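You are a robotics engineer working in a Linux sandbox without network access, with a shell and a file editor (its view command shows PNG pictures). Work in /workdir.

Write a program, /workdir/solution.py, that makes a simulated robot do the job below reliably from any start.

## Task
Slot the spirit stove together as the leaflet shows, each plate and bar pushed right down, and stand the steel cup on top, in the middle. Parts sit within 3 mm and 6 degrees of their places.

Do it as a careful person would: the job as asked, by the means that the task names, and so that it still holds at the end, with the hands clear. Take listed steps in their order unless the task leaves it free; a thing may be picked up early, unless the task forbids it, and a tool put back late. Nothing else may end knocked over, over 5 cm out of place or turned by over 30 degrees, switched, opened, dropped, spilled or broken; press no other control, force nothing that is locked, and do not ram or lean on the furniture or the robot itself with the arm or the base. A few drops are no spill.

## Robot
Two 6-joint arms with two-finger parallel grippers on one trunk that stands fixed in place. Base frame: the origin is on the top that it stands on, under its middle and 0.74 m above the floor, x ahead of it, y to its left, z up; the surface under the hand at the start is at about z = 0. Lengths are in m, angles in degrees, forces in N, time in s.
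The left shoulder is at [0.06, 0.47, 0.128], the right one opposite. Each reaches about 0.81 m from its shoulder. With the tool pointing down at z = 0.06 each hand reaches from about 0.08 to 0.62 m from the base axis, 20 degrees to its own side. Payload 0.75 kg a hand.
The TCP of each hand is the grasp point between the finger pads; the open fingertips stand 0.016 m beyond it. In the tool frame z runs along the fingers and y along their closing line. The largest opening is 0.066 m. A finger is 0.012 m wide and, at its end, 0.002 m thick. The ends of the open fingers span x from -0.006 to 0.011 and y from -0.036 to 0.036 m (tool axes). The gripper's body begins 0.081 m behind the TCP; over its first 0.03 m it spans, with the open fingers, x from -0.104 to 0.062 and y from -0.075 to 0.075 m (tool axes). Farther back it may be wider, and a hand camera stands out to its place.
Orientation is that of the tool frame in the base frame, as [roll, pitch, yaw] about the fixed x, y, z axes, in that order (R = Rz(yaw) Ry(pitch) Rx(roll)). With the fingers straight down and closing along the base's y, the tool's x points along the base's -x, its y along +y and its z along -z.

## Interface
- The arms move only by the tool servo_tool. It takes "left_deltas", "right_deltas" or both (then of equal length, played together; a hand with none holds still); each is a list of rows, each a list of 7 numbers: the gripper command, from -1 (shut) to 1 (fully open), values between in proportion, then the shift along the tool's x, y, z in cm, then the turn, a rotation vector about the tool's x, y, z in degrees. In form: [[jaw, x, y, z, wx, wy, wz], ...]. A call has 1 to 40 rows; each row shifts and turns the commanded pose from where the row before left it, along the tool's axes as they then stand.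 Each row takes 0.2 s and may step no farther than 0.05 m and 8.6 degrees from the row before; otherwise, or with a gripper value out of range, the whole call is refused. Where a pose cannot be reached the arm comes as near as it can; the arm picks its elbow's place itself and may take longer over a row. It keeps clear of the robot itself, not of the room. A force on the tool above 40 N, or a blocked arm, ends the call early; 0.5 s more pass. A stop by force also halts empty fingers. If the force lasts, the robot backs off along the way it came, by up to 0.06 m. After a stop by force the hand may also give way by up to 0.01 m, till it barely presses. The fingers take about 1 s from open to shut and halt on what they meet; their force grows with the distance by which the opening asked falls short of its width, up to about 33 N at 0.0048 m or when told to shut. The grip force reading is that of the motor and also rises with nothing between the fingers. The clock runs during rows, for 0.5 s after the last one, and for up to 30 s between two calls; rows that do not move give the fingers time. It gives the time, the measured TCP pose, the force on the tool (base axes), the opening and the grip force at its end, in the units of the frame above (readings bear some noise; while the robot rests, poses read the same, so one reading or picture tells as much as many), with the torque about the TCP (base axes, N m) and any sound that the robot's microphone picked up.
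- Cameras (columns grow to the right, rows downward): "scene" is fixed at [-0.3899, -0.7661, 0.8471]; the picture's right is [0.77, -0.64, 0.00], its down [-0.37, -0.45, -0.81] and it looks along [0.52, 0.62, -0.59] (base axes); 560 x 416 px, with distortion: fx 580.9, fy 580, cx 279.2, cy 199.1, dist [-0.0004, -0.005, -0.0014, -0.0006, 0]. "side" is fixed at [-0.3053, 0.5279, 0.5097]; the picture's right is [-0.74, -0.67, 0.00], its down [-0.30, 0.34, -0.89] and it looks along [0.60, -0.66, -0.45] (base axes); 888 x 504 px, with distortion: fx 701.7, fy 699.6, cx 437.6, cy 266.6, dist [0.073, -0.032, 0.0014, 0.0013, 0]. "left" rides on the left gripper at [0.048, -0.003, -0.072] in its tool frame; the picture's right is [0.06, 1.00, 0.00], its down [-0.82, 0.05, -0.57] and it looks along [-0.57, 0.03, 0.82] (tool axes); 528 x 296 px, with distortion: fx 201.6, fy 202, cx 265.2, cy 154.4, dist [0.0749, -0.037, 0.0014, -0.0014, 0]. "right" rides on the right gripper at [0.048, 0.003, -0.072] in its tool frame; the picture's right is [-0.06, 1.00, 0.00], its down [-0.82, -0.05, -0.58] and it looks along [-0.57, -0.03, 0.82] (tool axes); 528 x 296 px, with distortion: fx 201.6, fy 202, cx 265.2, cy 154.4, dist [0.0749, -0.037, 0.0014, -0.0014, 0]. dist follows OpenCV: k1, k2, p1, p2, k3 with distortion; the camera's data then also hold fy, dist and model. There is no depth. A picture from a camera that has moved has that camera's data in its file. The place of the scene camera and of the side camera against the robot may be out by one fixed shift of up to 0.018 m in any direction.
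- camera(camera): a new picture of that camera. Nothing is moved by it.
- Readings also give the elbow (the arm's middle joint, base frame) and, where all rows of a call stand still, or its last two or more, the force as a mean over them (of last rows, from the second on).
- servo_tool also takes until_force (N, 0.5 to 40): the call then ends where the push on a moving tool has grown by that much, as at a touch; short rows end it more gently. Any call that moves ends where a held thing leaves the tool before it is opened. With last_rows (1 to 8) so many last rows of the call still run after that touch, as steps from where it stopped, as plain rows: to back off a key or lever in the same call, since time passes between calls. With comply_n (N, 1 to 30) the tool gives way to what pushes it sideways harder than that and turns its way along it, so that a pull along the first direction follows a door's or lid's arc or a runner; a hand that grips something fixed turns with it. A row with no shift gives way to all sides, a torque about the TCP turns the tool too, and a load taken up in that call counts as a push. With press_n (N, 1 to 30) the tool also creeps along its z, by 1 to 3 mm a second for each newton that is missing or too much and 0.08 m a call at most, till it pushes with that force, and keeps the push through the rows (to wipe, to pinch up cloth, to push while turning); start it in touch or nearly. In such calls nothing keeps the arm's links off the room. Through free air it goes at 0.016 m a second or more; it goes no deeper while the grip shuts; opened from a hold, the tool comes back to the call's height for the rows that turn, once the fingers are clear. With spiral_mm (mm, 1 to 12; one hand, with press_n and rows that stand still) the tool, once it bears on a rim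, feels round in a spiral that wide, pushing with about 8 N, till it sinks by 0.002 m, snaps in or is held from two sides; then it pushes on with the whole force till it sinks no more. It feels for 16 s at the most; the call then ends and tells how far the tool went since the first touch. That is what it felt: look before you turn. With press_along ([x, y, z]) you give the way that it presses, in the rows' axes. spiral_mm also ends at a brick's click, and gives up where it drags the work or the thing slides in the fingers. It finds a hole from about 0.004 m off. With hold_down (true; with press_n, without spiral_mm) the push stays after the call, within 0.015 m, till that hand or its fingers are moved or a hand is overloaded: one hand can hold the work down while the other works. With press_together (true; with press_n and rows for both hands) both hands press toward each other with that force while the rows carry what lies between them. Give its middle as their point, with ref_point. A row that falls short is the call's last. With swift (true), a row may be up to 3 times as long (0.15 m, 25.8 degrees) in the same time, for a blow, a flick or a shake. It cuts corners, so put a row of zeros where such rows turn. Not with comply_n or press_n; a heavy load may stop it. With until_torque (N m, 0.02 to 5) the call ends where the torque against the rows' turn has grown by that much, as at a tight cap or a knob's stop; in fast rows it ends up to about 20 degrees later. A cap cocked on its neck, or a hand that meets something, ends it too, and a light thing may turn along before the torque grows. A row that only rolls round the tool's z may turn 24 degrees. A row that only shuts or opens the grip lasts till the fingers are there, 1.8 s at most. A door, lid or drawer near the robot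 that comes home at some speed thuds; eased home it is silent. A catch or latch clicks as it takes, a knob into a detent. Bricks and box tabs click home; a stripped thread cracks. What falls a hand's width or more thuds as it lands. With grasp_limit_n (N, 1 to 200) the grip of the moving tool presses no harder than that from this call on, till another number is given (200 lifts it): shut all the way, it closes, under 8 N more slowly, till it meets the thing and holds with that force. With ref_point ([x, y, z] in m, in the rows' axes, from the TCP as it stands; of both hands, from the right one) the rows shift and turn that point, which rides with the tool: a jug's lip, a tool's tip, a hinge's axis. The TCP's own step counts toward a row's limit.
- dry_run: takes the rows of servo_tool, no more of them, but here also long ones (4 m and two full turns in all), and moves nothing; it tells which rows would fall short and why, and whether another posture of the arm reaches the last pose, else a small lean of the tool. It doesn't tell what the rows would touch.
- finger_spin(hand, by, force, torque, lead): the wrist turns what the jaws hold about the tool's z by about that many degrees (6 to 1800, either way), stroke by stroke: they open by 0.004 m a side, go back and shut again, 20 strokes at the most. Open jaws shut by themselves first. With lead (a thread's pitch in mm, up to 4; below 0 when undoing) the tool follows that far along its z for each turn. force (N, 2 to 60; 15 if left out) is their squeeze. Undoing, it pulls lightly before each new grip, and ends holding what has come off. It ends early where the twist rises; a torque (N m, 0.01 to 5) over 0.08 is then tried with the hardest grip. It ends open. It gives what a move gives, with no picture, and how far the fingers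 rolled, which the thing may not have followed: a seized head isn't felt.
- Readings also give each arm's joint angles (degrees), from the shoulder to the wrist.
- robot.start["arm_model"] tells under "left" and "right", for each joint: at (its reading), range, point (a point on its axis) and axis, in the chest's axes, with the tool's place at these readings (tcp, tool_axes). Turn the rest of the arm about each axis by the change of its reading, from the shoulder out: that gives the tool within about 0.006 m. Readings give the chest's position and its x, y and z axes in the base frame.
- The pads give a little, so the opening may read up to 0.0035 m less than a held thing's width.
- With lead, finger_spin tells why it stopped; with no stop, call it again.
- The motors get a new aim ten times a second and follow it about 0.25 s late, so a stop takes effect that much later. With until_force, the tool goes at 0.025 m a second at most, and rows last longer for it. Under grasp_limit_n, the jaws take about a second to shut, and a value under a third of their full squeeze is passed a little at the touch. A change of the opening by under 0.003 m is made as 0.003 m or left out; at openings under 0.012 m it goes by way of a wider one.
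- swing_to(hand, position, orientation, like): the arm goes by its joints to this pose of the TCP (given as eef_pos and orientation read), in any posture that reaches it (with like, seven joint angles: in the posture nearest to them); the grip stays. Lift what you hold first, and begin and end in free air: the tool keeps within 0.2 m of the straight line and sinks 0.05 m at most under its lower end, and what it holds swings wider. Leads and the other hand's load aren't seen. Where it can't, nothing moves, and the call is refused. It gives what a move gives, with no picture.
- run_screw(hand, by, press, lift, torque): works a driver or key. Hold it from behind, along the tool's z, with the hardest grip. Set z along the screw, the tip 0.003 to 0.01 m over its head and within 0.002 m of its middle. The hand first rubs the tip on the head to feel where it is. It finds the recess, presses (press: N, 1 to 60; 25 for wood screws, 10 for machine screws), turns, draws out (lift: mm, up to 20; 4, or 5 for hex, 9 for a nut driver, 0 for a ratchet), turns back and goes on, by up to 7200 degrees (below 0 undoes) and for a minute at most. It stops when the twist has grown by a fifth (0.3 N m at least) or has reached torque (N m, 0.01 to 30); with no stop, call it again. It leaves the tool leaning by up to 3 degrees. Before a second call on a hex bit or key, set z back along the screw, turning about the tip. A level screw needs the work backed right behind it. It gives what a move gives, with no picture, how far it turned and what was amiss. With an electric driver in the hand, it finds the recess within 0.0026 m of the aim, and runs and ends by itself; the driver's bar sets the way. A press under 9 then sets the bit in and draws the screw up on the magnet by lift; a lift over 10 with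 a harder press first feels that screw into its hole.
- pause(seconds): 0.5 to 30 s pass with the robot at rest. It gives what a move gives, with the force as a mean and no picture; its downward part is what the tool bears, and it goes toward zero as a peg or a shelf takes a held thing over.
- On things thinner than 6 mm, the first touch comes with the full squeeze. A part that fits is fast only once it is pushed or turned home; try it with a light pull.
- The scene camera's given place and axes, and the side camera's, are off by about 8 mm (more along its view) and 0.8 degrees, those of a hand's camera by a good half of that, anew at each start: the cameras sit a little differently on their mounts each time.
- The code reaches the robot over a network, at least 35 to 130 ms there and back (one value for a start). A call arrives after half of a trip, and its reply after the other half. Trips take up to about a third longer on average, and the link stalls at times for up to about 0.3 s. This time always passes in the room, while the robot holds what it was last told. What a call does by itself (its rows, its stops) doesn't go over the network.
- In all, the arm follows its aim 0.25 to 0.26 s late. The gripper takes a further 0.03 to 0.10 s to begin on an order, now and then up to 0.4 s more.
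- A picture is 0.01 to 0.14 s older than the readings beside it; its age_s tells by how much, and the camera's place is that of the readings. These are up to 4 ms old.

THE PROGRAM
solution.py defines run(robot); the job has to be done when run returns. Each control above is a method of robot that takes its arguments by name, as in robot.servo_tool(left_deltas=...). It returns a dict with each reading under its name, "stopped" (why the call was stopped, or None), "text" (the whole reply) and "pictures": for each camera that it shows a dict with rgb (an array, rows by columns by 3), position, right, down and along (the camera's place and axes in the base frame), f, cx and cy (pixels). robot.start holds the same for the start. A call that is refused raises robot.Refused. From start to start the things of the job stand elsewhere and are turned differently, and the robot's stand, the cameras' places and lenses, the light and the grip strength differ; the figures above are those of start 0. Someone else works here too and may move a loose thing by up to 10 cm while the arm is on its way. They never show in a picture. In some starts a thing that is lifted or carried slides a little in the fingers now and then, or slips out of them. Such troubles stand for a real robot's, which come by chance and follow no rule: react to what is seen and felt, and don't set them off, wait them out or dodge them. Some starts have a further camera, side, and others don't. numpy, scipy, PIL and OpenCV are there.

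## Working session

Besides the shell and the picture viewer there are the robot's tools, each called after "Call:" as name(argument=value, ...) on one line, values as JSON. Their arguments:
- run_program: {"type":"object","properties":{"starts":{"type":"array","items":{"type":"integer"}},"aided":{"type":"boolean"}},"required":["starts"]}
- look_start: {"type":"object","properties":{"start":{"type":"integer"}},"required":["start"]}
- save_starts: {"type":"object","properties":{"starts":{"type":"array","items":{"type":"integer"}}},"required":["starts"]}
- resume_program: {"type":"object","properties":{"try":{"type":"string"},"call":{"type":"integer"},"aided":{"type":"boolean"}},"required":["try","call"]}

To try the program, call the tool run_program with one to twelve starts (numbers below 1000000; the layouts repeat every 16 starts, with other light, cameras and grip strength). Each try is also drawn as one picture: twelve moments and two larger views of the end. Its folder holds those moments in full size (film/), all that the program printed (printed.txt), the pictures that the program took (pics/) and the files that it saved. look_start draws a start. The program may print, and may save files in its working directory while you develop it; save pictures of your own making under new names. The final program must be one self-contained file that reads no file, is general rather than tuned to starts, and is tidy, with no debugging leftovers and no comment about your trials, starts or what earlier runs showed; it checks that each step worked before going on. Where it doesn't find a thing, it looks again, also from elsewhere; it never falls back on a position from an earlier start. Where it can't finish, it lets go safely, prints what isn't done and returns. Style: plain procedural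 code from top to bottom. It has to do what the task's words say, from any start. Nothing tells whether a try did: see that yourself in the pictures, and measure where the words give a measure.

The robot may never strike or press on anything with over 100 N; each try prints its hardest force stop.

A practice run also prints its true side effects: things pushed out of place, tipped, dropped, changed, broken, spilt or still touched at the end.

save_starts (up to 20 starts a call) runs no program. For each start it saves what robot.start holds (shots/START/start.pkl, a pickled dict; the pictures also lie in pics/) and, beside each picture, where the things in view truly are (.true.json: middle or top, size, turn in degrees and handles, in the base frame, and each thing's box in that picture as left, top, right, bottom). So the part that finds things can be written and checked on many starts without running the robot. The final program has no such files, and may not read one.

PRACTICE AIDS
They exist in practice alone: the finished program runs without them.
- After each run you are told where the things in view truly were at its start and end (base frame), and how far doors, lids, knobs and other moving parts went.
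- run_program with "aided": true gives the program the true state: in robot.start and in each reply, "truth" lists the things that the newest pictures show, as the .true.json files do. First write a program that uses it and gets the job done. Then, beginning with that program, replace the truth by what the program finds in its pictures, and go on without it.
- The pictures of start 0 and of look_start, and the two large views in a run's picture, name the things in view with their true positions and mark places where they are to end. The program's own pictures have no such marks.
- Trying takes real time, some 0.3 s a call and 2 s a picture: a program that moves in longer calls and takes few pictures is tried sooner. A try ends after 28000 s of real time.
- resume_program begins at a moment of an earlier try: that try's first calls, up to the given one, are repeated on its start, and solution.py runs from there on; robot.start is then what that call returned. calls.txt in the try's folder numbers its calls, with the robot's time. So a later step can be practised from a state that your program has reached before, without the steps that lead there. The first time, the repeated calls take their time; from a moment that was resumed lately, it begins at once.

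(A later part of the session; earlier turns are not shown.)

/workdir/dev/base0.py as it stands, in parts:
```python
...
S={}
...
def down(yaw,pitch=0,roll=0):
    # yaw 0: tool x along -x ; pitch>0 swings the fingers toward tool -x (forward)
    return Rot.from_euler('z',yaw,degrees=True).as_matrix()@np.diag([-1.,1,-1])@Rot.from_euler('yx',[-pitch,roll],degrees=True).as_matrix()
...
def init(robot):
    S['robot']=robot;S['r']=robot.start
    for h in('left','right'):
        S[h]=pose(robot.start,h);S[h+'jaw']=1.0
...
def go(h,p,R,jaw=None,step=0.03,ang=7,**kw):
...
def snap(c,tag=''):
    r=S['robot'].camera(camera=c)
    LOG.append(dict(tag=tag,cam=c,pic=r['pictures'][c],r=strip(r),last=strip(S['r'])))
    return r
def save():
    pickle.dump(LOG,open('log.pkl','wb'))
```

```bash
cd /workdir; sed -e 's/ T \[[^]]*\]//' -e 's/ None$//' runs/004_start0/printed.txt | head -80 | cut -c1-330
```

```text
start p [344.4  81.3 211. ] rpy [179.3, -0.5, 179.9] F [-0.4, 0.1, -0.4] q [53.8, 26.6, 0.0, 55.6, 0.1, 98.7, 53.7] 0.0
every row is in reach
left hand would fall short: row 1 (row 1: the arm is stretched; short by 0.321 m and 0.0 degrees; no clear posture reaches the last pose from here)
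move 6,6,9 p [284.2 138.5 118. ] rpy [178.8, -0.9, 179.9] F [9.2, -12.9, 0.8] q [55.9, 11.9, 0.0, 95.9, 0.1, 73.7, 55.7] 1.3
every row is in reach
zero p [283.2 140.  116.6] rpy [178.8, -0.9, 179.9] F [9.6, -13.7, 1.1] q [55.9, 11.6, 0.0, 96.6, 0.1, 73.3, 55.7] 2.1
zero p [283.1 140.1 116.6] rpy [178.8, -0.9, 179.9] F [9.3, -12.5, 0.8] q [55.9, 11.6, 0.0, 96.6, 0.1, 73.3, 55.7] 2.9
zero p [283.  140.1 116.6] rpy [178.8, -0.9, 179.8] F [8.8, -11.9, 1.2] q [55.9, 11.5, 0.0, 96.6, 0.1, 73.3, 55.7] 3.6
x1 p [282.9 140.2 116.6] rpy [178.8, -0.9, 179.8] F [9.5, -12.0, 0.8] q [56.0, 11.5, 0.0, 96.7, 0.1, 73.3, 55.7] 4.4
x1 p [282.2 140.7 116.7] rpy [178.8, -0.8, 179.8] F [9.3, -13.6, 0.9] q [56.0, 11.4, 0.0, 96.9, 0.1, 73.2, 55.7] 5.2
x1 p [282.1 140.8 116.7] rpy [178.8, -0.8, 179.8] F [7.8, -12.8, 1.4] q [56.0, 11.3, 0.0, 96.9, 0.1, 73.2, 55.7] 5.9
x1 p [281.6 141.4 116.2] rpy [178.8, -0.8, 179.8] F [9.3, -13.6, 0.7] q [56.0, 11.2, 0.0, 97.2, 0.1, 73.0, 55.7] 6.7
x1 p [280.7 141.4 117.1] rpy [178.9, -0.8, 179.9] F [9.8, -12.3, 1.2] q [56.1, 11.0, 0.0, 97.3, 0.1, 73.0, 55.9] 7.5
x1 p [280.5 141.6 117.3] rpy [178.9, -0.8, 179.9] F [10.0, -12.8, 0.8] q [56.1, 11.0, 0.0, 97.4, 0.1, 73.0, 55.9] 8.2
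x-1 p [280.4 141.6 117.3] rpy [178.9, -0.8, 179.9] F [8.9, -12.6, 0.3] q [56.1, 11.0, 0.0, 97.4, 0.1, 73.0, 55.9] 9.0
x-1 p [280.4 141.7 117.3] rpy [178.9, -0.8, 179.9] F [8.2, -11.2, 0.1] q [56.1, 10.9, 0.0, 97.5, 0.1, 73.0, 55.9] 9.7
x-1 p [280.3 141.8 117.3] rpy [178.9, -0.8, 179.9] F [2.8, -4.9, -3.9] q [56.1, 10.9, 0.0, 97.5, 0.1, 73.0, 55.9] 10.5
x-1 p [280.3 141.8 117.5] rpy [178.9, -0.8, 179.9] F [4.8, -7.8, -1.1] q [56.1, 10.9, 0.0, 97.5, 0.1, 73.0, 55.9] 11.2
x-1 p [281.5 142.5 117.4] rpy [179.0, -0.8, -180.0] F [-1.5, -0.1, -4.6] q [55.9, 10.9, 0.0, 97.5, 0.1, 73.0, 55.8] 12.0
x-1 p [281.7 142.5 117.6] rpy [179.0, -0.7, 180.0] F [-0.5, -0.2, -2.9] q [55.9, 10.9, 0.0, 97.4, 0.1, 73.0, 55.8] 12.8
y1 p [282.6 143.3 117.7] rpy [179.0, -0.7, 180.0] F [1.5, -3.2, -3.3] q [55.7, 10.8, 0.0, 97.4, 0.1, 73.0, 55.6] 13.6
y1 p [283.7 144.3 117.4] rpy [179.0, -0.7, 179.9] F [8.3, -13.1, 1.2] q [55.5, 10.8, 0.0, 97.6, 0.1, 72.9, 55.3] 14.3
y1 p [284.2 144.7 117.3] rpy [179.0, -0.8, 179.9] F [7.8, -11.8, 1.3] q [55.4, 10.8, 0.0, 97.6, 0.1, 72.9, 55.2] 15.1
y1 p [283.8 145.9 116.7] rpy [178.9, -0.8, 179.9] F [9.0, -13.8, 1.5] q [55.3, 10.7, 0.0, 97.8, 0.1, 72.9, 55.2] 15.8
y1 p [283.7 146.1 116.7] rpy [178.9, -0.8, 179.9] F [8.2, -13.7, 1.2] q [55.3, 10.7, 0.0, 97.9, 0.1, 72.9, 55.2] 16.6
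y1 p [283.7 147.8 117. ] rpy [178.9, -0.9, 179.9] F [8.1, -12.6, 0.7] q [55.2, 10.4, 0.0, 98.1, 0.1, 72.9, 55.1] 17.4
y-1 p [283.8 147.9 117. ] rpy [178.9, -0.9, 179.9] F [4.6, -7.6, -1.2] q [55.2, 10.4, 0.0, 98.2, 0.1, 72.9, 55.0] 18.1
y-1 p [283.8 147.9 117.2] rpy [178.9, -0.8, 179.9] F [1.1, -1.9, -4.0] q [55.2, 10.4, 0.0, 98.2, 0.1, 72.9, 55.0] 18.9
y-1 p [283.9 147.8 117.4] rpy [178.9, -0.8, 179.9] F [-3.4, 3.5, -6.5] q [55.2, 10.4, 0.0, 98.1, 0.1, 72.9, 55.0] 19.7
y-1 p [283.6 147.1 117.6] rpy [179.0, -0.8, 179.8] F [-1.9, 4.9, -5.5] q [55.3, 10.4, 0.0, 98.1, 0.1, 72.9, 55.0] 20.4
y-1 p [284.  145.4 119.5] rpy [179.3, -0.6, 179.8] F [-4.5, 7.0, -5.0] q [55.3, 10.4, 0.0, 97.7, 0.1, 72.9, 55.1] 21.2
y-1 p [284.  143.8 121.7] rpy [179.4, -0.5, 179.7] F [-4.6, 9.6, -5.0] q [55.5, 10.4, 0.0, 97.2, 0.1, 73.2, 55.1] 22.0
z1 p [283.8 143.5 121.8] rpy [179.4, -0.5, 179.7] F [-0.5, 1.4, -0.7] q [55.5, 10.4, 0.0, 97.2, 0.1, 73.2, 55.2] 22.7
z1 p [283.3 143.1 122.1] rpy [179.4, -0.5, 179.7] F [0.8, 0.0, 0.3] q [55.6, 10.4, 0.0, 97.2, 0.1, 73.2, 55.3] 23.5
z1 p [283.8 142.  121.7] rpy [179.7, -0.3, 179.7] F [2.9, -3.3, 4.1] q [55.6, 10.4, 0.0, 97.2, 0.1, 72.9, 55.3] 24.2
z1 p [283.7 142.  121.6] rpy [179.7, -0.3, 179.7] F [2.7, -4.3, 3.8] q [55.6, 10.4, 0.0, 97.2, 0.1, 72.8, 55.3] 25.0
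z1 p [283.8 142.4 120.4] rpy [179.7, -0.3, 179.7] F [5.2, -6.7, 4.5] q [55.6, 10.4, 0.0, 97.5, 0.1, 72.6, 55.3] 25.8
z1 p [283.7 142.5 120.3] rpy [179.7, -0.3, 179.7] F [2.2, -3.2, 3.5] q [55.6, 10.4, 0.0, 97.5, 0.1, 72.5, 55.3] 26.5
z-1 p [283.7 142.5 120.1] rpy [179.7, -0.3, 179.7] F [0.2, -2.6, 2.5] q [55.6, 10.4, 0.0, 97.5, 0.1, 72.5, 55.3] 27.4
z-1 p [283.7 142.5 120.1] rpy [179.7, -0.3, 179.7] F [1.2, -1.9, 1.9] q [55.6, 10.4, 0.0, 97.5, 0.1, 72.5, 55.3] 28.1
z-1 p [283.6 142.8 120.1] rpy [179.6, -0.3, 179.7] F [-1.4, 2.1, -2.5] q [55.6, 10.4, 0.0, 97.5, 0.1, 72.6, 55.3] 28.9
z-1 p [283.5 142.8 120.1] rpy [179.6, -0.4, 179.7] F [-0.3, 2.3, -2.2] q [55.6, 10.4, 0.0, 97.5, 0.1, 72.6, 55.3] 29.6
z-1 p [283.2 143.1 120.3] rpy [179.5, -0.4, 179.7] F [-0.3, 2.1, -3.1] q [55.6, 10.4, 0.0, 97.5, 0.1, 72.8, 55.3] 30.4
z-1 p [282.8 143.6 120.4] rpy [179.3, -0.6, 179.7] F [-2.4, 5.5, -5.2] q [55.6, 10.4, 0.0, 97.5, 0.1, 73.0, 55.3] 31.2
x20 p [265.1 141.9 117.6] rpy [178.7, -0.9, 179.8] F [8.3, -13.5, 0.9] q [57.9, 9.5, 0.0, 99.3, 0.1, 72.8, 57.6] 31.9
x-20 p [280.5 144.6 124.2] rpy [179.8, -0.2, 179.9] F [-8.4, 11.6, -4.3] q [55.9, 9.4, 0.0, 98.1, 0.1, 72.7, 55.6] 32.7
x20 p [265.4 143.4 116.4] rpy [178.7, -0.9, 179.8] F [9.2, -13.2, 1.3] q [57.8, 9.4, 0.0, 99.7, 0.1, 72.5, 57.5] 33.4
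x-20 p [281.  145.8 124.8] rpy [179.8, -0.2, 179.9] F [-8.1, 11.5, -3.9] q [55.7, 9.3, 0.0, 98.2, 0.1, 72.8, 55.5] 34.2
y20 p [284.  161.5 117.8] rpy [178.8, -1.0, 179.9] F [9.5, -12.9, 2.1] q [54.0, 8.6, 0.0, 100.6, 0.1, 72.5, 53.7] 35.0
y-20 p [283.3 146.  124. ] rpy [179.9, -0.2, 179.7] F [-7.5, 11.8, -3.3] q [55.4, 9.5, 0.0, 98.1, 0.1, 72.7, 55.0] 35.7
y20 p [283.9 160.8 116.1] rpy [178.8, -1.0, 179.9] F [9.1, -13.1, 1.2] q [54.1, 8.7, 0.0, 100.7, 0.1, 72.2, 53.8] 36.5
y-20 p [282.8 145.2 124.4] rpy [179.9, -0.2, 179.7] F [-7.6, 11.2, -3.8] q [55.5, 9.5, 0.0, 97.9, 0.1, 72.8, 55.1] 37.2
z20 p [284.4 142.1 110.4] rpy [-179.8, 0.1, 179.8] F [1.2, -1.3, 6.4] q [55.6, 10.7, 0.0, 99.1, 0.1, 70.0, 55.2] 38.0
z-20 p [282.8 144.3 117.3] rpy [179.0, -0.8, 179.7] F [-3.5, 3.4, -5.8] q [55.6, 10.8, 0.0, 97.6, 0.1, 72.9, 55.2] 38.8
z20 p [284.9 141.9 110.6] rpy [-179.8, 0.1, 179.8] F [1.2, -3.1, 5.4] q [55.6, 10.8, 0.0, 98.9, 0.1, 70.1, 55.2] 39.5
z-20 p [283.6 143.2 118.2] rpy [179.1, -0.7, 179.7] F [-4.1, 5.1, -5.6] q [55.6, 10.8, 0.0, 97.3, 0.1, 73.0, 55.2] 40.3
wx1 p [284.8 141.9 119.1] rpy [179.6, -0.7, 179.7] F [4.9, -8.9, 1.2] q [55.4, 10.8, 0.0, 97.1, 0.4, 72.8, 55.0] 41.0
wx1 p [284.6 140.7 118. ] rpy [-179.6, -1.1, 179.7] F [8.6, -13.5, 0.2] q [55.1, 10.8, 0.0, 97.5, 1.3, 72.1, 54.4] 41.8
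wx1 p [284.5 141.2 117.5] rpy [-178.3, -0.9, 179.8] F [9.2, -13.8, 0.9] q [54.8, 10.0, 0.0, 98.6, 1.8, 70.5, 53.9] 42.5
wx-1 p [284.6 142.8 117.3] rpy [-178.7, -0.8, 179.8] F [0.5, -1.3, -4.7] q [54.8, 10.0, 0.0, 98.7, 1.5, 70.7, 54.1] 43.3
wx-1 p [283.6 144.2 119.8] rpy [-179.7, -0.6, 179.8] F [-3.9, 7.0, -5.8] q [55.2, 10.0, 0.0, 98.2, 0.8, 71.9, 54.6] 44.1
wx-1 p [283.3 144.1 122.7] rpy [179.7, -0.3, 179.7] F [-6.0, 10.0, -4.9] q [55.6, 10.0, 0.0, 97.6, 0.1, 72.9, 55.2] 44.8
wy1 p [282.1 143.8 125. ] rpy [179.7, -1.0, 179.7] F [-8.5, 11.0, -4.6] q [55.4, 10.0, 0.0, 97.1, 0.7, 73.7, 54.9] 45.7
wy1 p [282.  143.8 126.4] rpy [179.7, -1.9, 179.8] F [-8.4, 11.1, -3.1] q [55.1, 10.2, 0.0, 96.6, 1.5, 74.5, 54.4] 46.4
wy1 p [281.8 143.8 125.1] rpy [179.8, -2.8, 179.9] F [-8.7, 12.5, -2.8] q [54.7, 10.6, 0.0, 96.3, 2.3, 75.0, 53.9] 47.3
wy-1 p [283.9 142.8 125.3] rpy [179.9, -2.4, 179.8] F [3.1, -3.2, 4.6] q [54.6, 10.8, 0.0, 96.1, 2.0, 74.7, 53.8] 48.1
wy-1 p [284.3 142.1 124.7] rpy [179.6, -1.6, 179.8] F [5.8, -5.9, 4.3] q [55.1, 10.8, 0.0, 96.2, 1.2, 74.3, 54.5] 48.8
wy-1 p [283.3 142.1 121.3] rpy [179.2, -0.8, 179.7] F [7.2, -10.3, 2.8] q [55.6, 10.8, 0.0, 96.8, 0.2, 73.6, 55.3] 49.6
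wz1 p [283.3 142.2 121.2] rpy [179.2, -0.8, 179.1] F [5.1, -8.5, 1.9] q [55.6, 10.8, 0.0, 96.8, 0.2, 73.6, 54.7] 50.4
wz1 p [283.3 142.3 121.2] rpy [179.2, -0.8, 178.2] F [5.6, -8.2, 1.3] q [55.6, 10.8, 0.0, 96.8, 0.2, 73.6, 53.7] 51.1
wz1 p [283.2 142.4 121.2] rpy [179.2, -0.8, 177.2] F [5.5, -8.9, 1.5] q [55.6, 10.7, 0.0, 96.9, 0.2, 73.6, 52.8] 51.9
wz-1 p [283.2 142.5 121.1] rpy [179.2, -0.8, 177.6] F [5.4, -6.3, 0.9] q [55.6, 10.7, 0.0, 96.9, 0.2, 73.5, 53.1] 52.6
wz-1 p [283.1 142.5 121.1] rpy [179.2, -0.8, 178.7] F [5.0, -5.9, 1.4] q [55.6, 10.7, 0.0, 96.9, 0.2, 73.5, 54.3] 53.4
wz-1 p [283.1 142.5 121.1] rpy [179.1, -0.8, 179.6] F [1.6, -1.1, -0.5] q [55.6, 10.7, 0.0, 96.9, 0.2, 73.5, 55.1] 54.2
pause p [283.1 142.5 121.3] rpy [179.2, -0.8, 179.6] F [2.5, -1.7, -1.2] q [55.6, 10.7, 0.0, 96.9, 0.2, 73.5, 55.1] 56.7
pause p [283.1 142.4 121.7] rpy [179.2, -0.7, 179.6] F [1.7, -1.9, -2.5] q [55.7, 10.6, 0.0, 96.9, 0.2, 73.5, 55.1] 62.3
time: 62.3
left_eef_pos: [0.2831, 0.1424, 0.1217]
left_orientation: [179.2, -0.7, 179.6]
left_force: [1.7, -1.9, -2.5]
```

```bash
cd /workdir; cat > dev/kin.py <<'EOF'
def rot(v):
    return Rot.from_rotvec(v).as_matrix()
def fk(h,q,M=None):
    m=(M or S['model'])[h]
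    R=np.eye(3);t=np.array([0,0,0.128]);ax=[];pt=[]
    for i in (0,1,3,4,5,6):
        a=np.array(m['axis'][i]);a=a/np.linalg.norm(a);p=np.array(m['point'][i])
        ax.append(R@a);pt.append(R@p+t)
        Q=rot(a*np.radians(q[i]-m['at'][i]))
        t=t+R@(p-Q@p);R=R@Q
    p=R@np.array(m['tcp'])+t
    Rt=R@np.array(m['tool_axes']).T
    J=np.array([np.r_[np.cross(a,p-o),a] for a,o in zip(ax,pt)]).T
    return p,Rt,J
IDX=[0,1,3,4,5,6]
def ik(h,p,R,q,M=None):
    q=np.array(q,float);rng=np.array((M or S['model'])[h]['range'])
    for it in range(60):
        a,B,J=fk(h,q,M)
        e=np.r_[p-a,Rot.from_matrix(R@B.T).as_rotvec()]
        if np.linalg.norm(e)<1e-4:break
        d=J.T@np.linalg.solve(J@J.T+1e-4*np.eye(6),e)
        d*=min(1,0.3/np.abs(d).max())
        q[IDX]+=np.degrees(d)
        q=np.clip(q,rng[:,0],rng[:,1])
    return q,np.linalg.norm(e)
EOF
cat > dev/e3.py <<'EOF'
def goc(h,p,R,jaw=None):
    q=S['r'][h+'_joint angles']
    p0,R0=S[h];p=np.array(p,float)
    rv=Rot.from_matrix(R0.T@R).as_rotvec()
    for s in np.linspace(0,1,8):
        q,e=ik(h,p0+(p-p0)*s,R0@rot(rv*s),q)
        if e>1e-3 or q[3]<16 or abs(q[6])>172 or q[5]>123:
            print('SKIP',h,p,q,e);return False
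    go(h,p,R,jaw);return True
def view(h,target,yaw,elev,dist,tag):
    # camera looks at target through the free upper middle of its picture; elev = angle of the ray from vertical
    R=down(yaw,elev-18)
    ray=R@np.array([-np.sin(np.radians(18)),0,np.cos(np.radians(18))])
    c=np.array(target)-ray*dist
    p=c-R@np.array([0.048,0,-0.072])
    if goc(h,p,R): snap(h,tag)
def run(robot):
    init(robot);S['model']=robot.start['arm_model']
    h='left'
    try:
        goc('right',[0.3,-0.35,0.25],down(0))
        goc(h,[0.35,0.2,0.22],down(0))
        for y in (0.22,0.088,-0.04):
            for x,z in ((0.62,0.19),(0.565,0.125),(0.52,0.06)):
                view(h,[x,y,z],0,50,0.15,'leaf')
        goc(h,[0.35,0.1,0.2],down(0))
        P=[0.234,0.063,0.01]
        for yaw,el,d in ((-5,18,0.25),(-5,10,0.16),(-5,0,0.125),(-5,35,0.14),(-50,35,0.14),(-95,35,0.14),(-95,50,0.14),(-95,10,0.13),(-140,30,0.14)):
            view(h,P,yaw,el,d,'pan')
        goc(h,[0.25,0.15,0.2],down(0))
        for jaw in (1,0.5,0,-0.5,-1):
            go(h,*S[h],jaw);go(h,*S[h],jaw);snap(h,'jaw')
        go(h,*S[h],1)
        view(h,[0.351,0.395,0.03],0,10,0.15,'burner')
        view(h,[0.351,0.395,0.03],0,40,0.14,'burner')
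        goc(h,[0.33,0.3,0.15],down(0))
        view(h,[0.37,0.216,0.01],0,5,0.125,'ring')
        view(h,[0.37,0.216,0.01],0,45,0.125,'ring')
        goc(h,[0.33,0.15,0.15],down(0))
        view(h,[0.404,0.024,0.05],-30,10,0.15,'cup')
        view(h,[0.404,0.024,0.05],-30,45,0.15,'cup')
        goc(h,[0.25,0.15,0.2],down(0))
        # lift the plates for the other hand to see
        goc('right',[0.25,-0.2,0.22],down(0))
        view('right',[0.213,-0.124,0.05],-5,15,0.2,'rack')
        view('right',[0.209,-0.174,0.05],85,50,0.17,'rack')
        goc('right',[0.25,-0.35,0.22],down(0))
        view(h,[0.213,-0.1,0.04],-95,50,0.17,'rack')
        view(h,[0.213,-0.1,0.03],-95,65,0.15,'rack')
        view(h,[0.213,-0.1,0.03],-60,50,0.17,'rack')
        goc(h,[0.25,0.15,0.2],down(0))
        view(h,[0.174,0.314,0.05],6,15,0.2,'rack')
    finally:
        save()
EOF
cat dev/base0.py dev/kin.py dev/e3.py > solution.py
```

```text
(no output)
```

Call:
run_program(starts=[4], aided=true)

```text
start 4: the program ran to its end; ended at 89 s after 76 calls; force stops 0; side effects: none; picture: runs/005_start4/film.png
truly, at the start (base frame, m): stove pan middle [0.234, 0.063, 0.011], turned 85.0 degrees; side plate middle [0.174, 0.314, 0.05], turned 6.0 degrees; side plate middle [0.209, -0.174, 0.05], turned -5.0 degrees; door plate middle [0.213, -0.124, 0.05], turned -5.0 degrees; vent plate middle [0.169, 0.363, 0.05], turned 6.0 degrees; long pot bar middle [0.179, 0.264, 0.025], turned 6.0 degrees; short pot bar middle [0.217, -0.074, 0.025], turned -5.0 degrees; spirit burner middle [0.351, 0.395, 0.019], turned -177.0 degrees; flame ring middle [0.37, 0.216, 0.008], turned 143.0 degrees; steel cup middle [0.404, 0.024, 0.035], turned -80.0 degrees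; plate rest middle [0.213, -0.124, 0.011], turned -95.0 degrees; stove leaflet middle [0.584, 0.088, 0.133], turned -90.0 degrees; plate rest middle [0.174, 0.314, 0.011], turned -84.0 degrees; penlight cell middle [0.215, -0.38, 0.012], turned -90.0 degrees; green flashlight middle [0.33, -0.435, 0.073], turned -81.0 degrees
truly, at the end (base frame, m): stove pan middle [0.234, 0.063, 0.011], turned 85.0 degrees; side plate middle [0.174, 0.314, 0.05], turned 6.0 degrees; side plate middle [0.209, -0.174, 0.05], turned -5.0 degrees; door plate middle [0.213, -0.124, 0.05], turned -5.0 degrees; vent plate middle [0.169, 0.363, 0.05], turned 6.0 degrees; long pot bar middle [0.179, 0.264, 0.025], turned 6.0 degrees; short pot bar middle [0.217, -0.074, 0.025], turned -5.0 degrees; spirit burner middle [0.351, 0.395, 0.019], turned -177.0 degrees; flame ring middle [0.37, 0.216, 0.008], turned 143.0 degrees; steel cup middle [0.404, 0.024, 0.035], turned -80.0 degrees; plate rest middle [0.174, 0.314, 0.011], turned -84.0 degrees; green flashlight middle [0.33, -0.435, 0.073], turned -81.0 degrees; penlight cell middle [0.215, -0.38, 0.012], turned -90.0 degrees; penlight cell middle [0.215, -0.42, 0.012], turned -90.0 degrees; d cell middle [0.215, -0.469, 0.022], turned -90.0 degrees; battery rest middle [0.215, -0.46, 0.004], turned -90.0 degrees
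] F [2.6, -4.3, -2.4] w 0.0 None t 47.6 pics []
go left [0.25 0.15 0.2 ] err mm [ 1.1 -0.4 -6.9] rot [1.1 0.4 0.2] F [-0.4, -0.8, 0.9] w 0.0659 None t 50.2 pics []
go left [0.3625 0.395  0.0997] err mm [-2.0652 -2.7     2.1584] rot [-0.9 -0.4  0. ] F [-1.3, -0.2, 3.9] w 0.0659 None t 52.9 pics []
go left [0.3325 0.395  0.0885] err mm [-0.2862 -0.1    -3.7701] rot [-0.5  1.6  0.5] F [12.3, -2.7, -0.9] w 0.0659 None t 54.8 pics []
go left [0.33 0.3  0.15] err mm [-1.6  4.1  1.2] rot [-0.3 -0.5 -0.1] F [-8.5, 6.1, -3.8] w 0.0659 None t 56.4 pics []
go left [0.3897 0.216  0.0536] err mm [-0.8788  2.8     2.828 ] rot [-0.3 -0.4  0.5] F [-12.5, 8.1, -1.0] w 0.0659 None t 58.1 pics []
go left [0.3571 0.216  0.056 ] err mm [ 1.0327  1.1    -7.3274] rot [0.9 1.2 0.7] F [9.3, -10.4, -3.9] w 0.0659 None t 60.1 pics []
go left [0.33 0.15 0.15] err mm [-1.8  1.2  0.9] rot [-0.2 -0.9 -0.1] F [-9.4, 9.7, -4.0] w 0.0659 None t 61.7 pics []
SKIP left [0.4139 0.0183 0.1197] [ 50.7318  58.5629   0.      14.2398   2.927  113.5461  25.9998] 7.460857365553033e-05
go left [0.3775 0.0393 0.1137] err mm [-0.6906  4.5948  2.3949] rot [-0.   0.3  0.8] F [-6.2, 10.8, 1.8] w 0.0659 None t 63.6 pics []
go left [0.25 0.15 0.2 ] err mm [ 3.2 -4.2 -9.3] rot [ 0.7 -0.2 -0.3] F [7.7, -13.1, 0.9] w 0.0659 None t 65.8 pics []
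go right [ 0.25 -0.2   0.22] err mm [-2.3 -4.4  3.9] rot [ 0.4 -0.3 -0.1] F [-8.0, -11.4, -6.5] w 0.0659 None t 67.7 pics []
go right [ 0.2054 -0.1233  0.1688] err mm [-0.1311 -4.9622  5.5283] rot [-0.1 -0.7 -0. ] F [-5.3, -13.6, -4.0] w 0.0659 None t 69.2 pics []
go right [ 0.2045 -0.2252  0.1237] err mm [0.3769 1.3716 0.7494] rot [ 0.4 -0.2  0.3] F [9.5, 10.4, 1.4] w 0.0659 None t 73.0 pics []
go right [ 0.25 -0.35  0.22] err mm [-4.  -0.7 -0.5] rot [ 1.3 -0.6  0.4] F [-8.8, -4.8, -9.4] w 0.0659 None t 76.4 pics []
go left [ 0.2175 -0.0488  0.1137] err mm [-0.1769  3.0284  1.2494] rot [ 0.7 -0.5  0.2] F [-5.6, 13.0, 1.0] w 0.0659 None t 80.1 pics []
go left [ 0.2174 -0.0496  0.0794] err mm [-0.906  -1.7604  4.8062] rot [-0.1 -0.9 -0.5] F [1.3, -1.2, 4.6] w 0.0659 None t 81.5 pics []
go left [ 0.1873 -0.0555  0.1037] err mm [ 2.7835  1.9148 -1.2506] rot [ 0.1 -0.1  0.2] F [-0.8, 13.2, -1.0] w 0.0659 None t 83.6 pics []
go left [0.25 0.15 0.2 ] err mm [ -0.1  -1.1 -12.2] rot [ 1.3  0.3 -0.6] F [0.7, -1.6, -7.2] w 0.0659 None t 86.4 pics []
go left [0.1664 0.3132 0.1688] err mm [ 2.0562 -2.8058 -1.3717] rot [-0.1 -0.4 -0.1] F [5.2, -9.1, 1.8] w 0.0659 None t 88.4 pics []
```

```bash
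cd /workdir; cat > dev/mont.py <<'EOF'
import pickle,sys,cv2,numpy as np
def load(run): return pickle.load(open(f'/workdir/runs/{run}/log.pkl','rb'))
def mont(ims,cols,out,scale=1):
    ims=[cv2.resize(i,None,fx=scale,fy=scale,interpolation=cv2.INTER_CUBIC) if scale!=1 else i for i in ims]
    H=max(i.shape[0] for i in ims);W=max(i.shape[1] for i in ims)
    ims=[np.pad(i,((0,H-i.shape[0]),(0,W-i.shape[1]),(0,0))) for i in ims]
    while len(ims)%cols: ims.append(ims[0]*0)
    cv2.imwrite(out,np.vstack([np.hstack(ims[i:i+cols]) for i in range(0,len(ims),cols)])[:,:,::-1])
if __name__=='__main__':
    L=load(sys.argv[1]);sel=sys.argv[2].split(',')
    ims=[]
    for i,l in enumerate(L):
        if l['tag'] in sel or str(i) in sel:
            im=np.ascontiguousarray(l['pic']['rgb'][::-1,::-1]) if len(sys.argv)>5 else l['pic']['rgb'].copy()
            cv2.putText(im,f"{i} {l['tag']}",(2,12),0,0.45,(0,255,255),1);ims.append(im)
    mont(ims,int(sys.argv[3]),'/workdir/v/a.png',float(sys.argv[4]))
EOF
grep SKIP runs/005_start4/printed.txt; python3 dev/mont.py 005_start4 leaf 3 1 flip
```

```text
SKIP left [0.584  0.088  0.2508] [ 41.9661  51.0984   0.      13.1018 -20.7208  90.829   36.9721] 0.0023505988802899227
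SKIP left [ 0.584  -0.04    0.2508] [ 50.4352  57.7398   0.      11.2132 -24.0832  89.4108  45.9653] 0.0012957726857812356
SKIP left [ 0.529  -0.04    0.1858] [ 53.5069  55.0741   0.      19.6778 -24.6921  85.2957  50.984 ] 0.022990335292980158
SKIP left [ 0.484  -0.04    0.1208] [ 57.1005  63.2921   0.      11.213  -26.4219  87.0859  54.0604] 0.0018205001991496226
SKIP left [0.4139 0.0183 0.1197] [ 50.7318  58.5629   0.      14.2398   2.927  113.5461  25.9998] 7.460857365553033e-05
```

View /workdir/v/a.png

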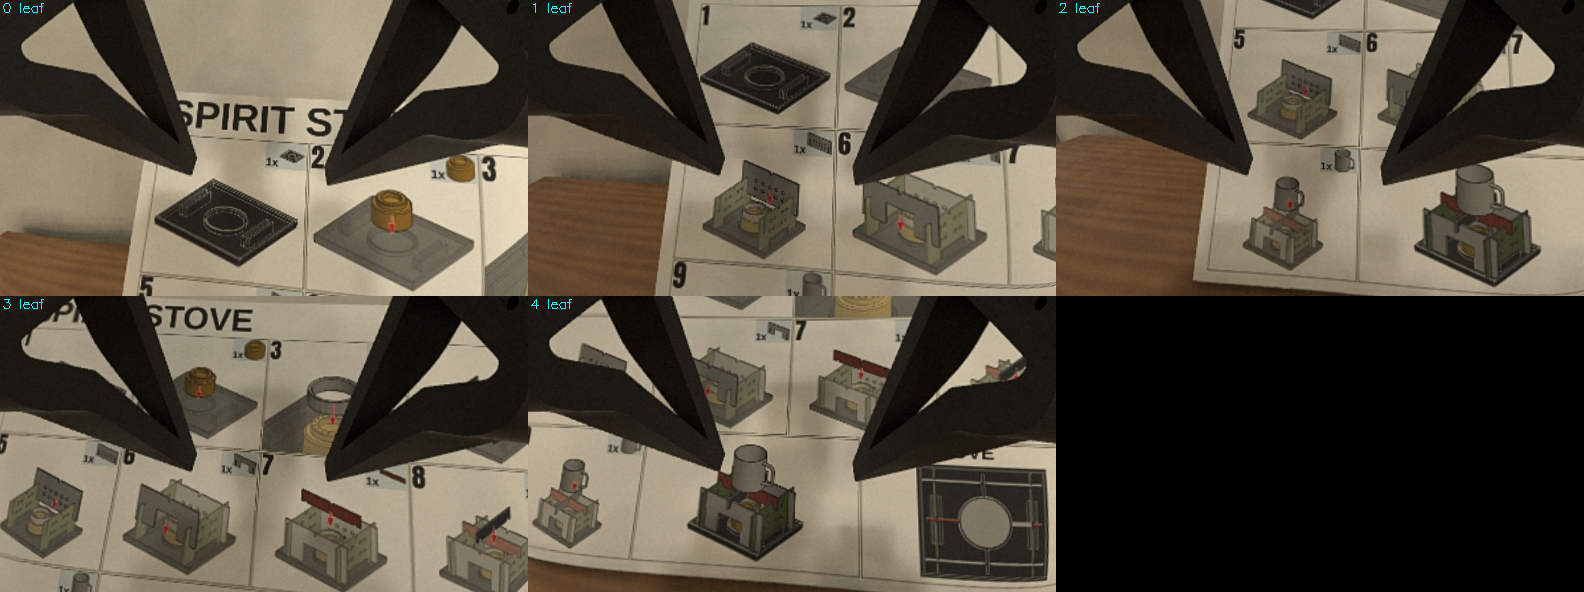

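```bash
cd /workdir; python3 dev/mont.py 005_start4 pan 3 1 flip; cp v/a.png v/b.png;  python3 dev/mont.py 005_start4 burner,ring,cup,rack 3 1 flip
```

```text
(no output)
```

View /workdir/v/b.png

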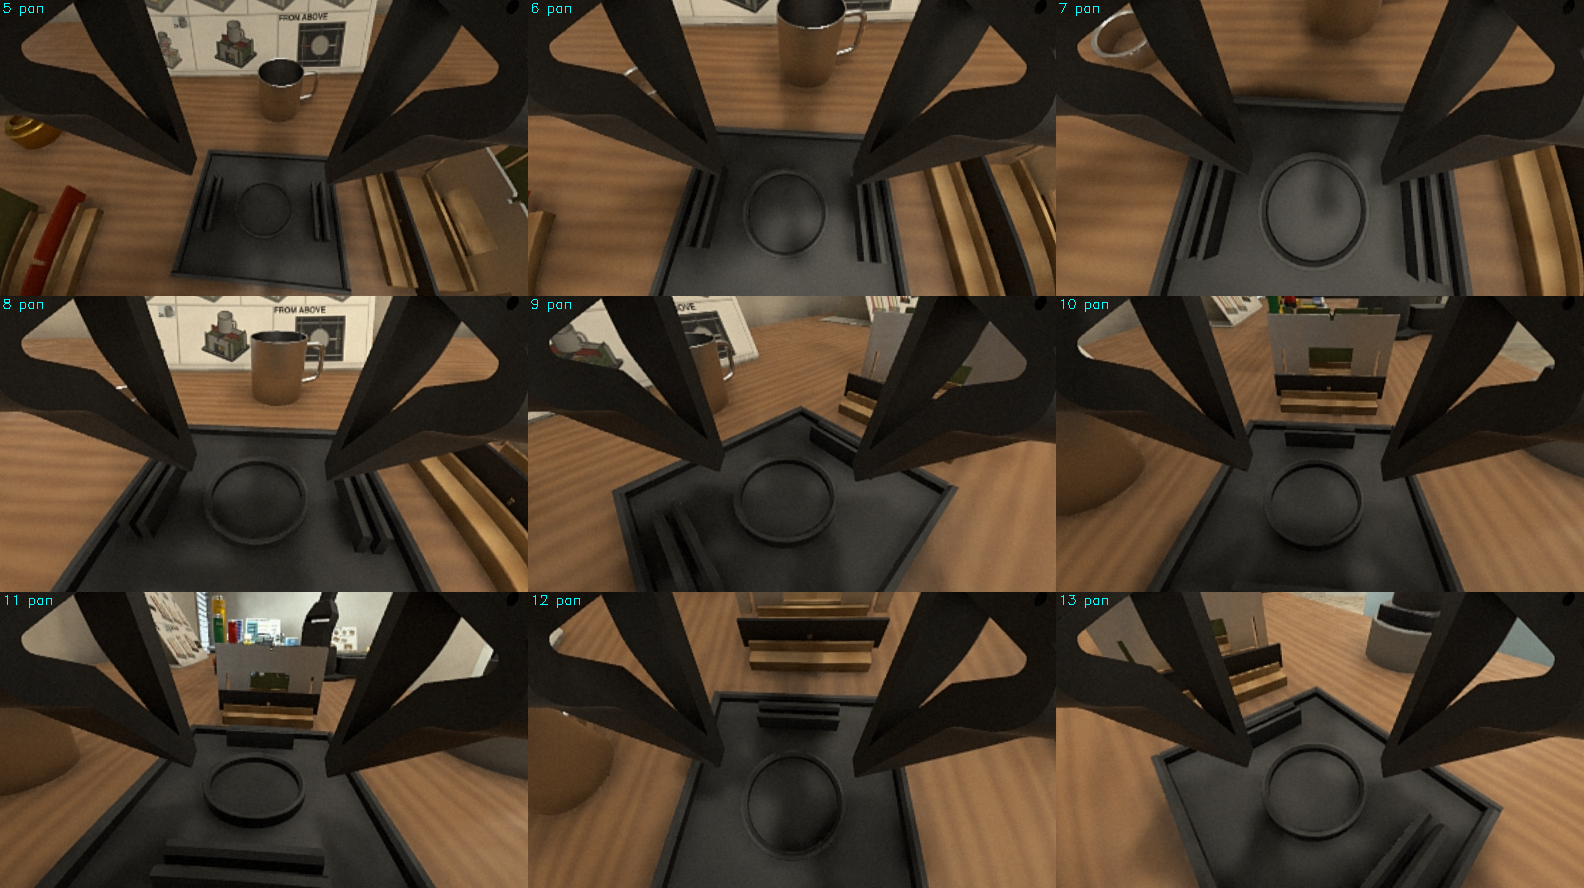

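View /workdir/v/a.png

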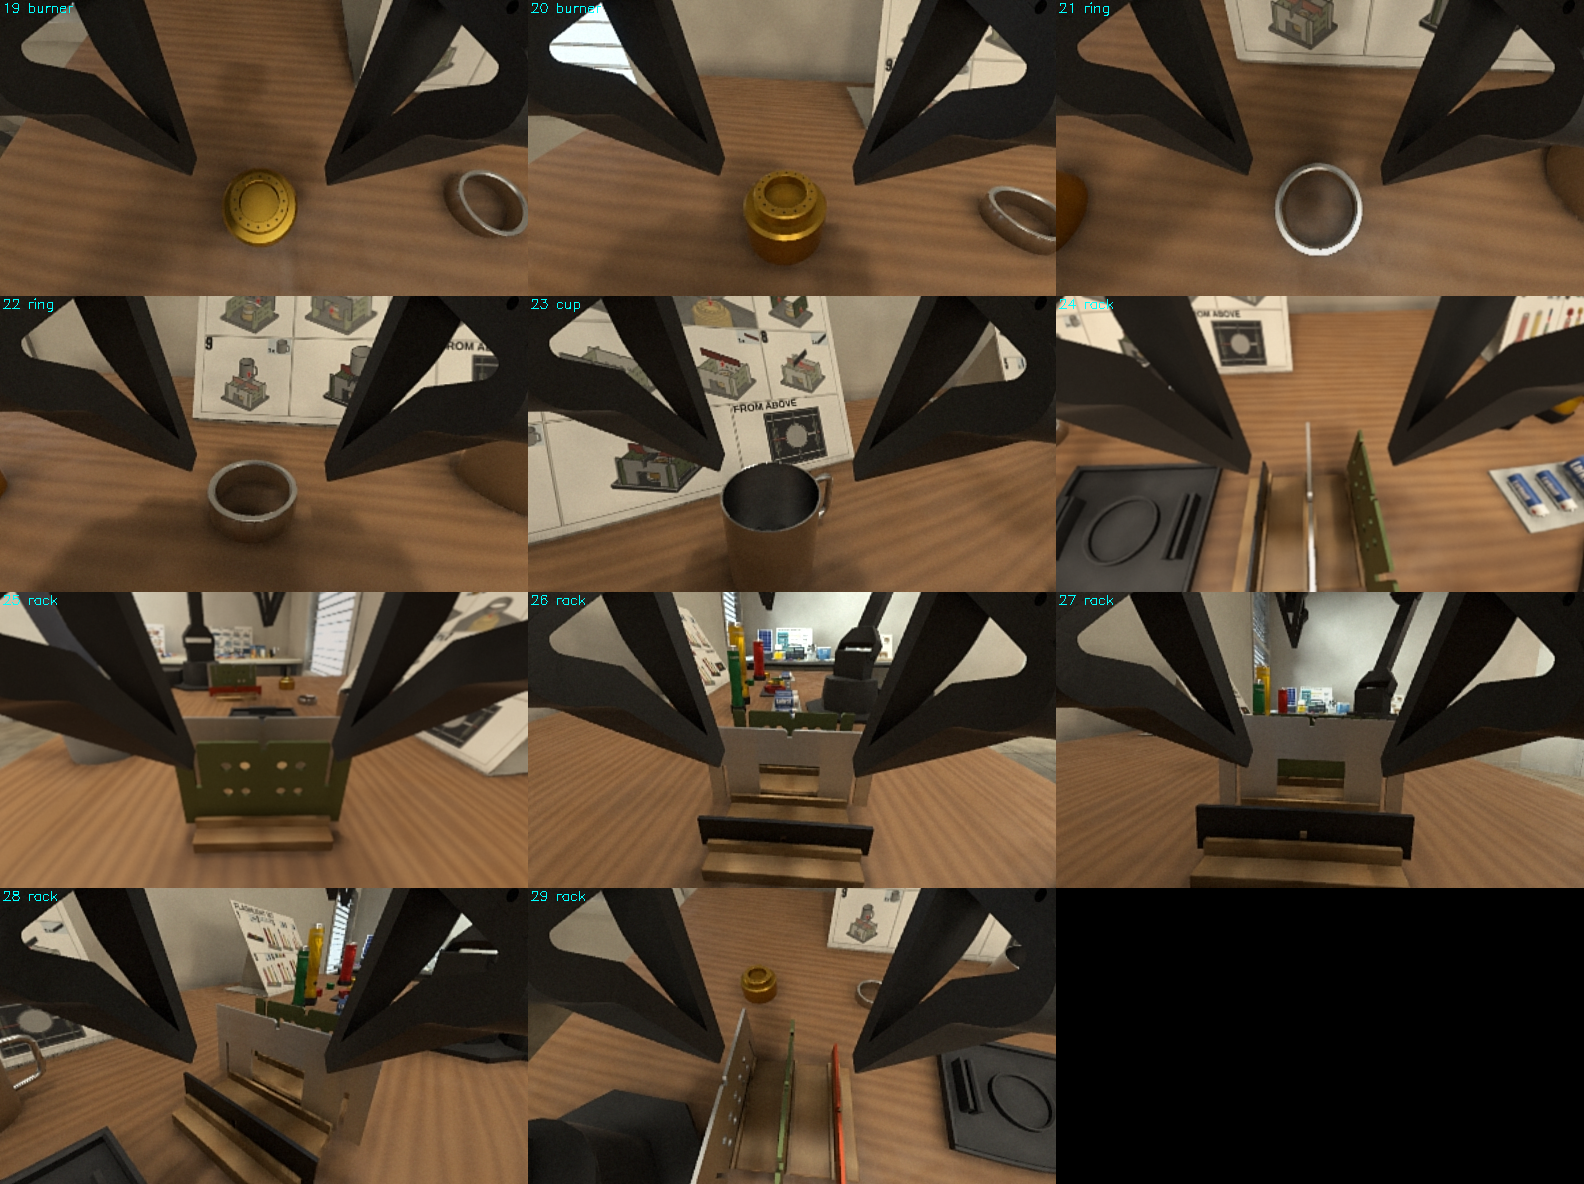

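```bash
cd /workdir; python3 -c "
import sys;sys.path.insert(0,'dev')
from mont import *
L=load('005_start4')
def g(i,y0,y1,x0,x1):
    im=L[i]['pic']['rgb'][::-1,::-1][y0:y1,x0:x1].astype(float)
    return (np.clip(im/110,0,1)**0.7*255).astype(np.uint8)
mont([g(7,130,296,80,430),g(8,130,296,80,430),g(11,130,296,80,430),g(13,80,246,80,430)],2,'v/a.png',2.6)
"
```

```text
(no output)
```

View /workdir/v/a.png

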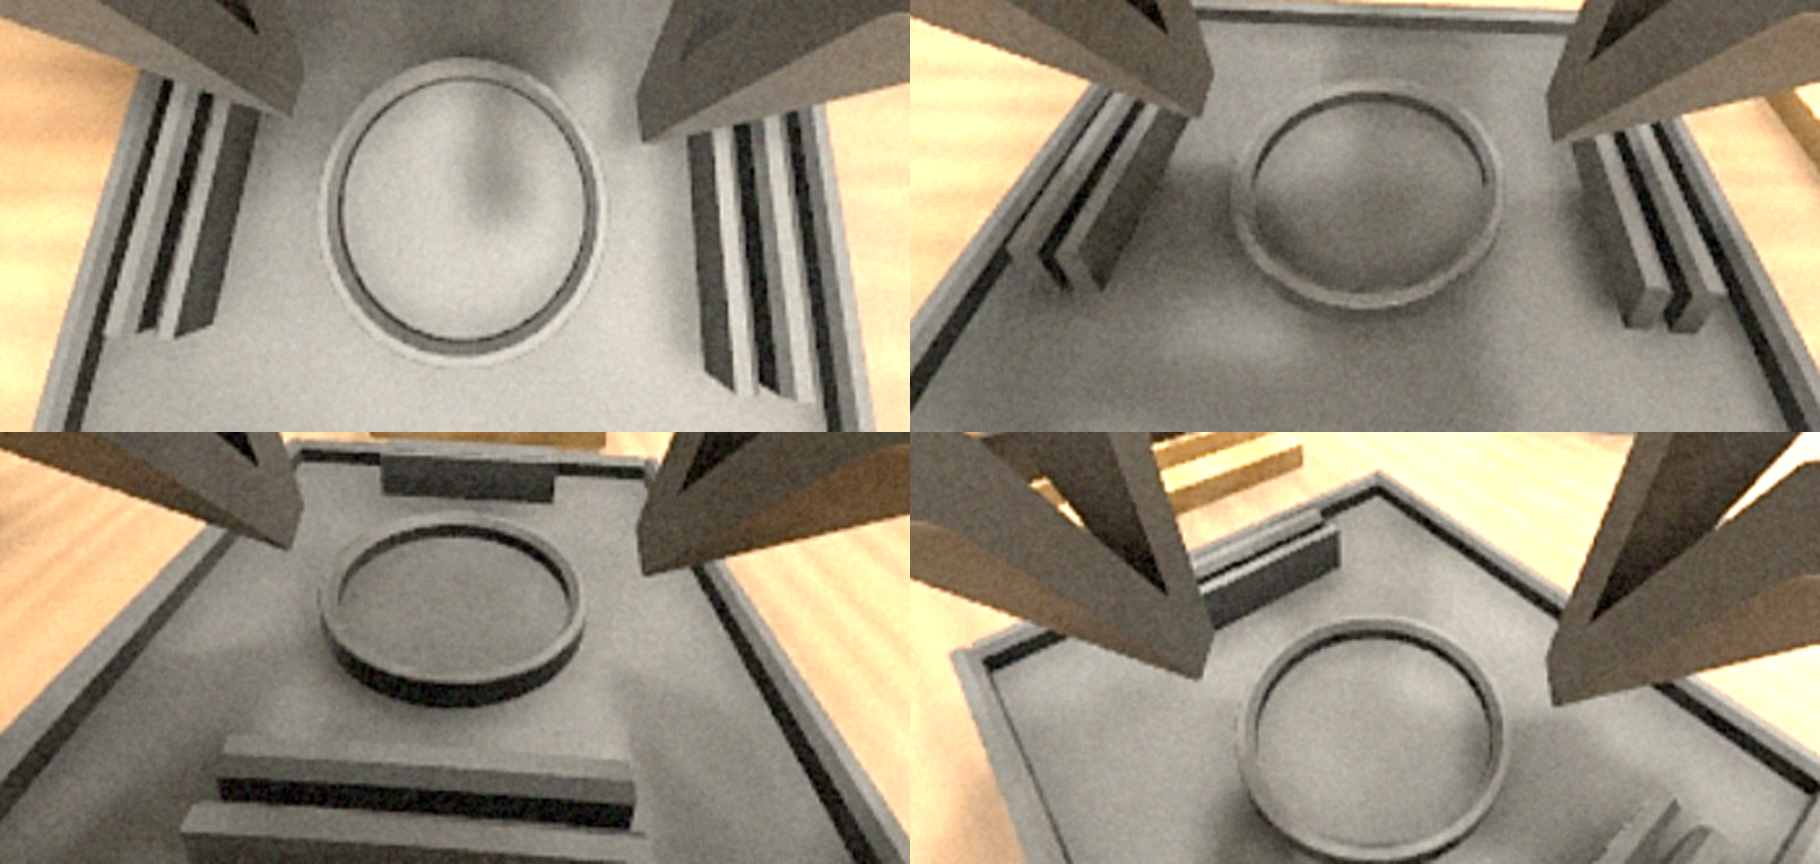

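```bash
cd /workdir; python3 dev/mont.py 005_start4 15,16,17,18 2 1.5 flip; python3 -c "
import sys;sys.path.insert(0,'dev')
from mont import *
L=load('005_start4')
for i in range(14,19): print(L[i]['last']['left_width'])
print(L[0]['r']['text'])
"
```

```text
0.0659
0.05
0.0331
0.016
0.0
taken
```

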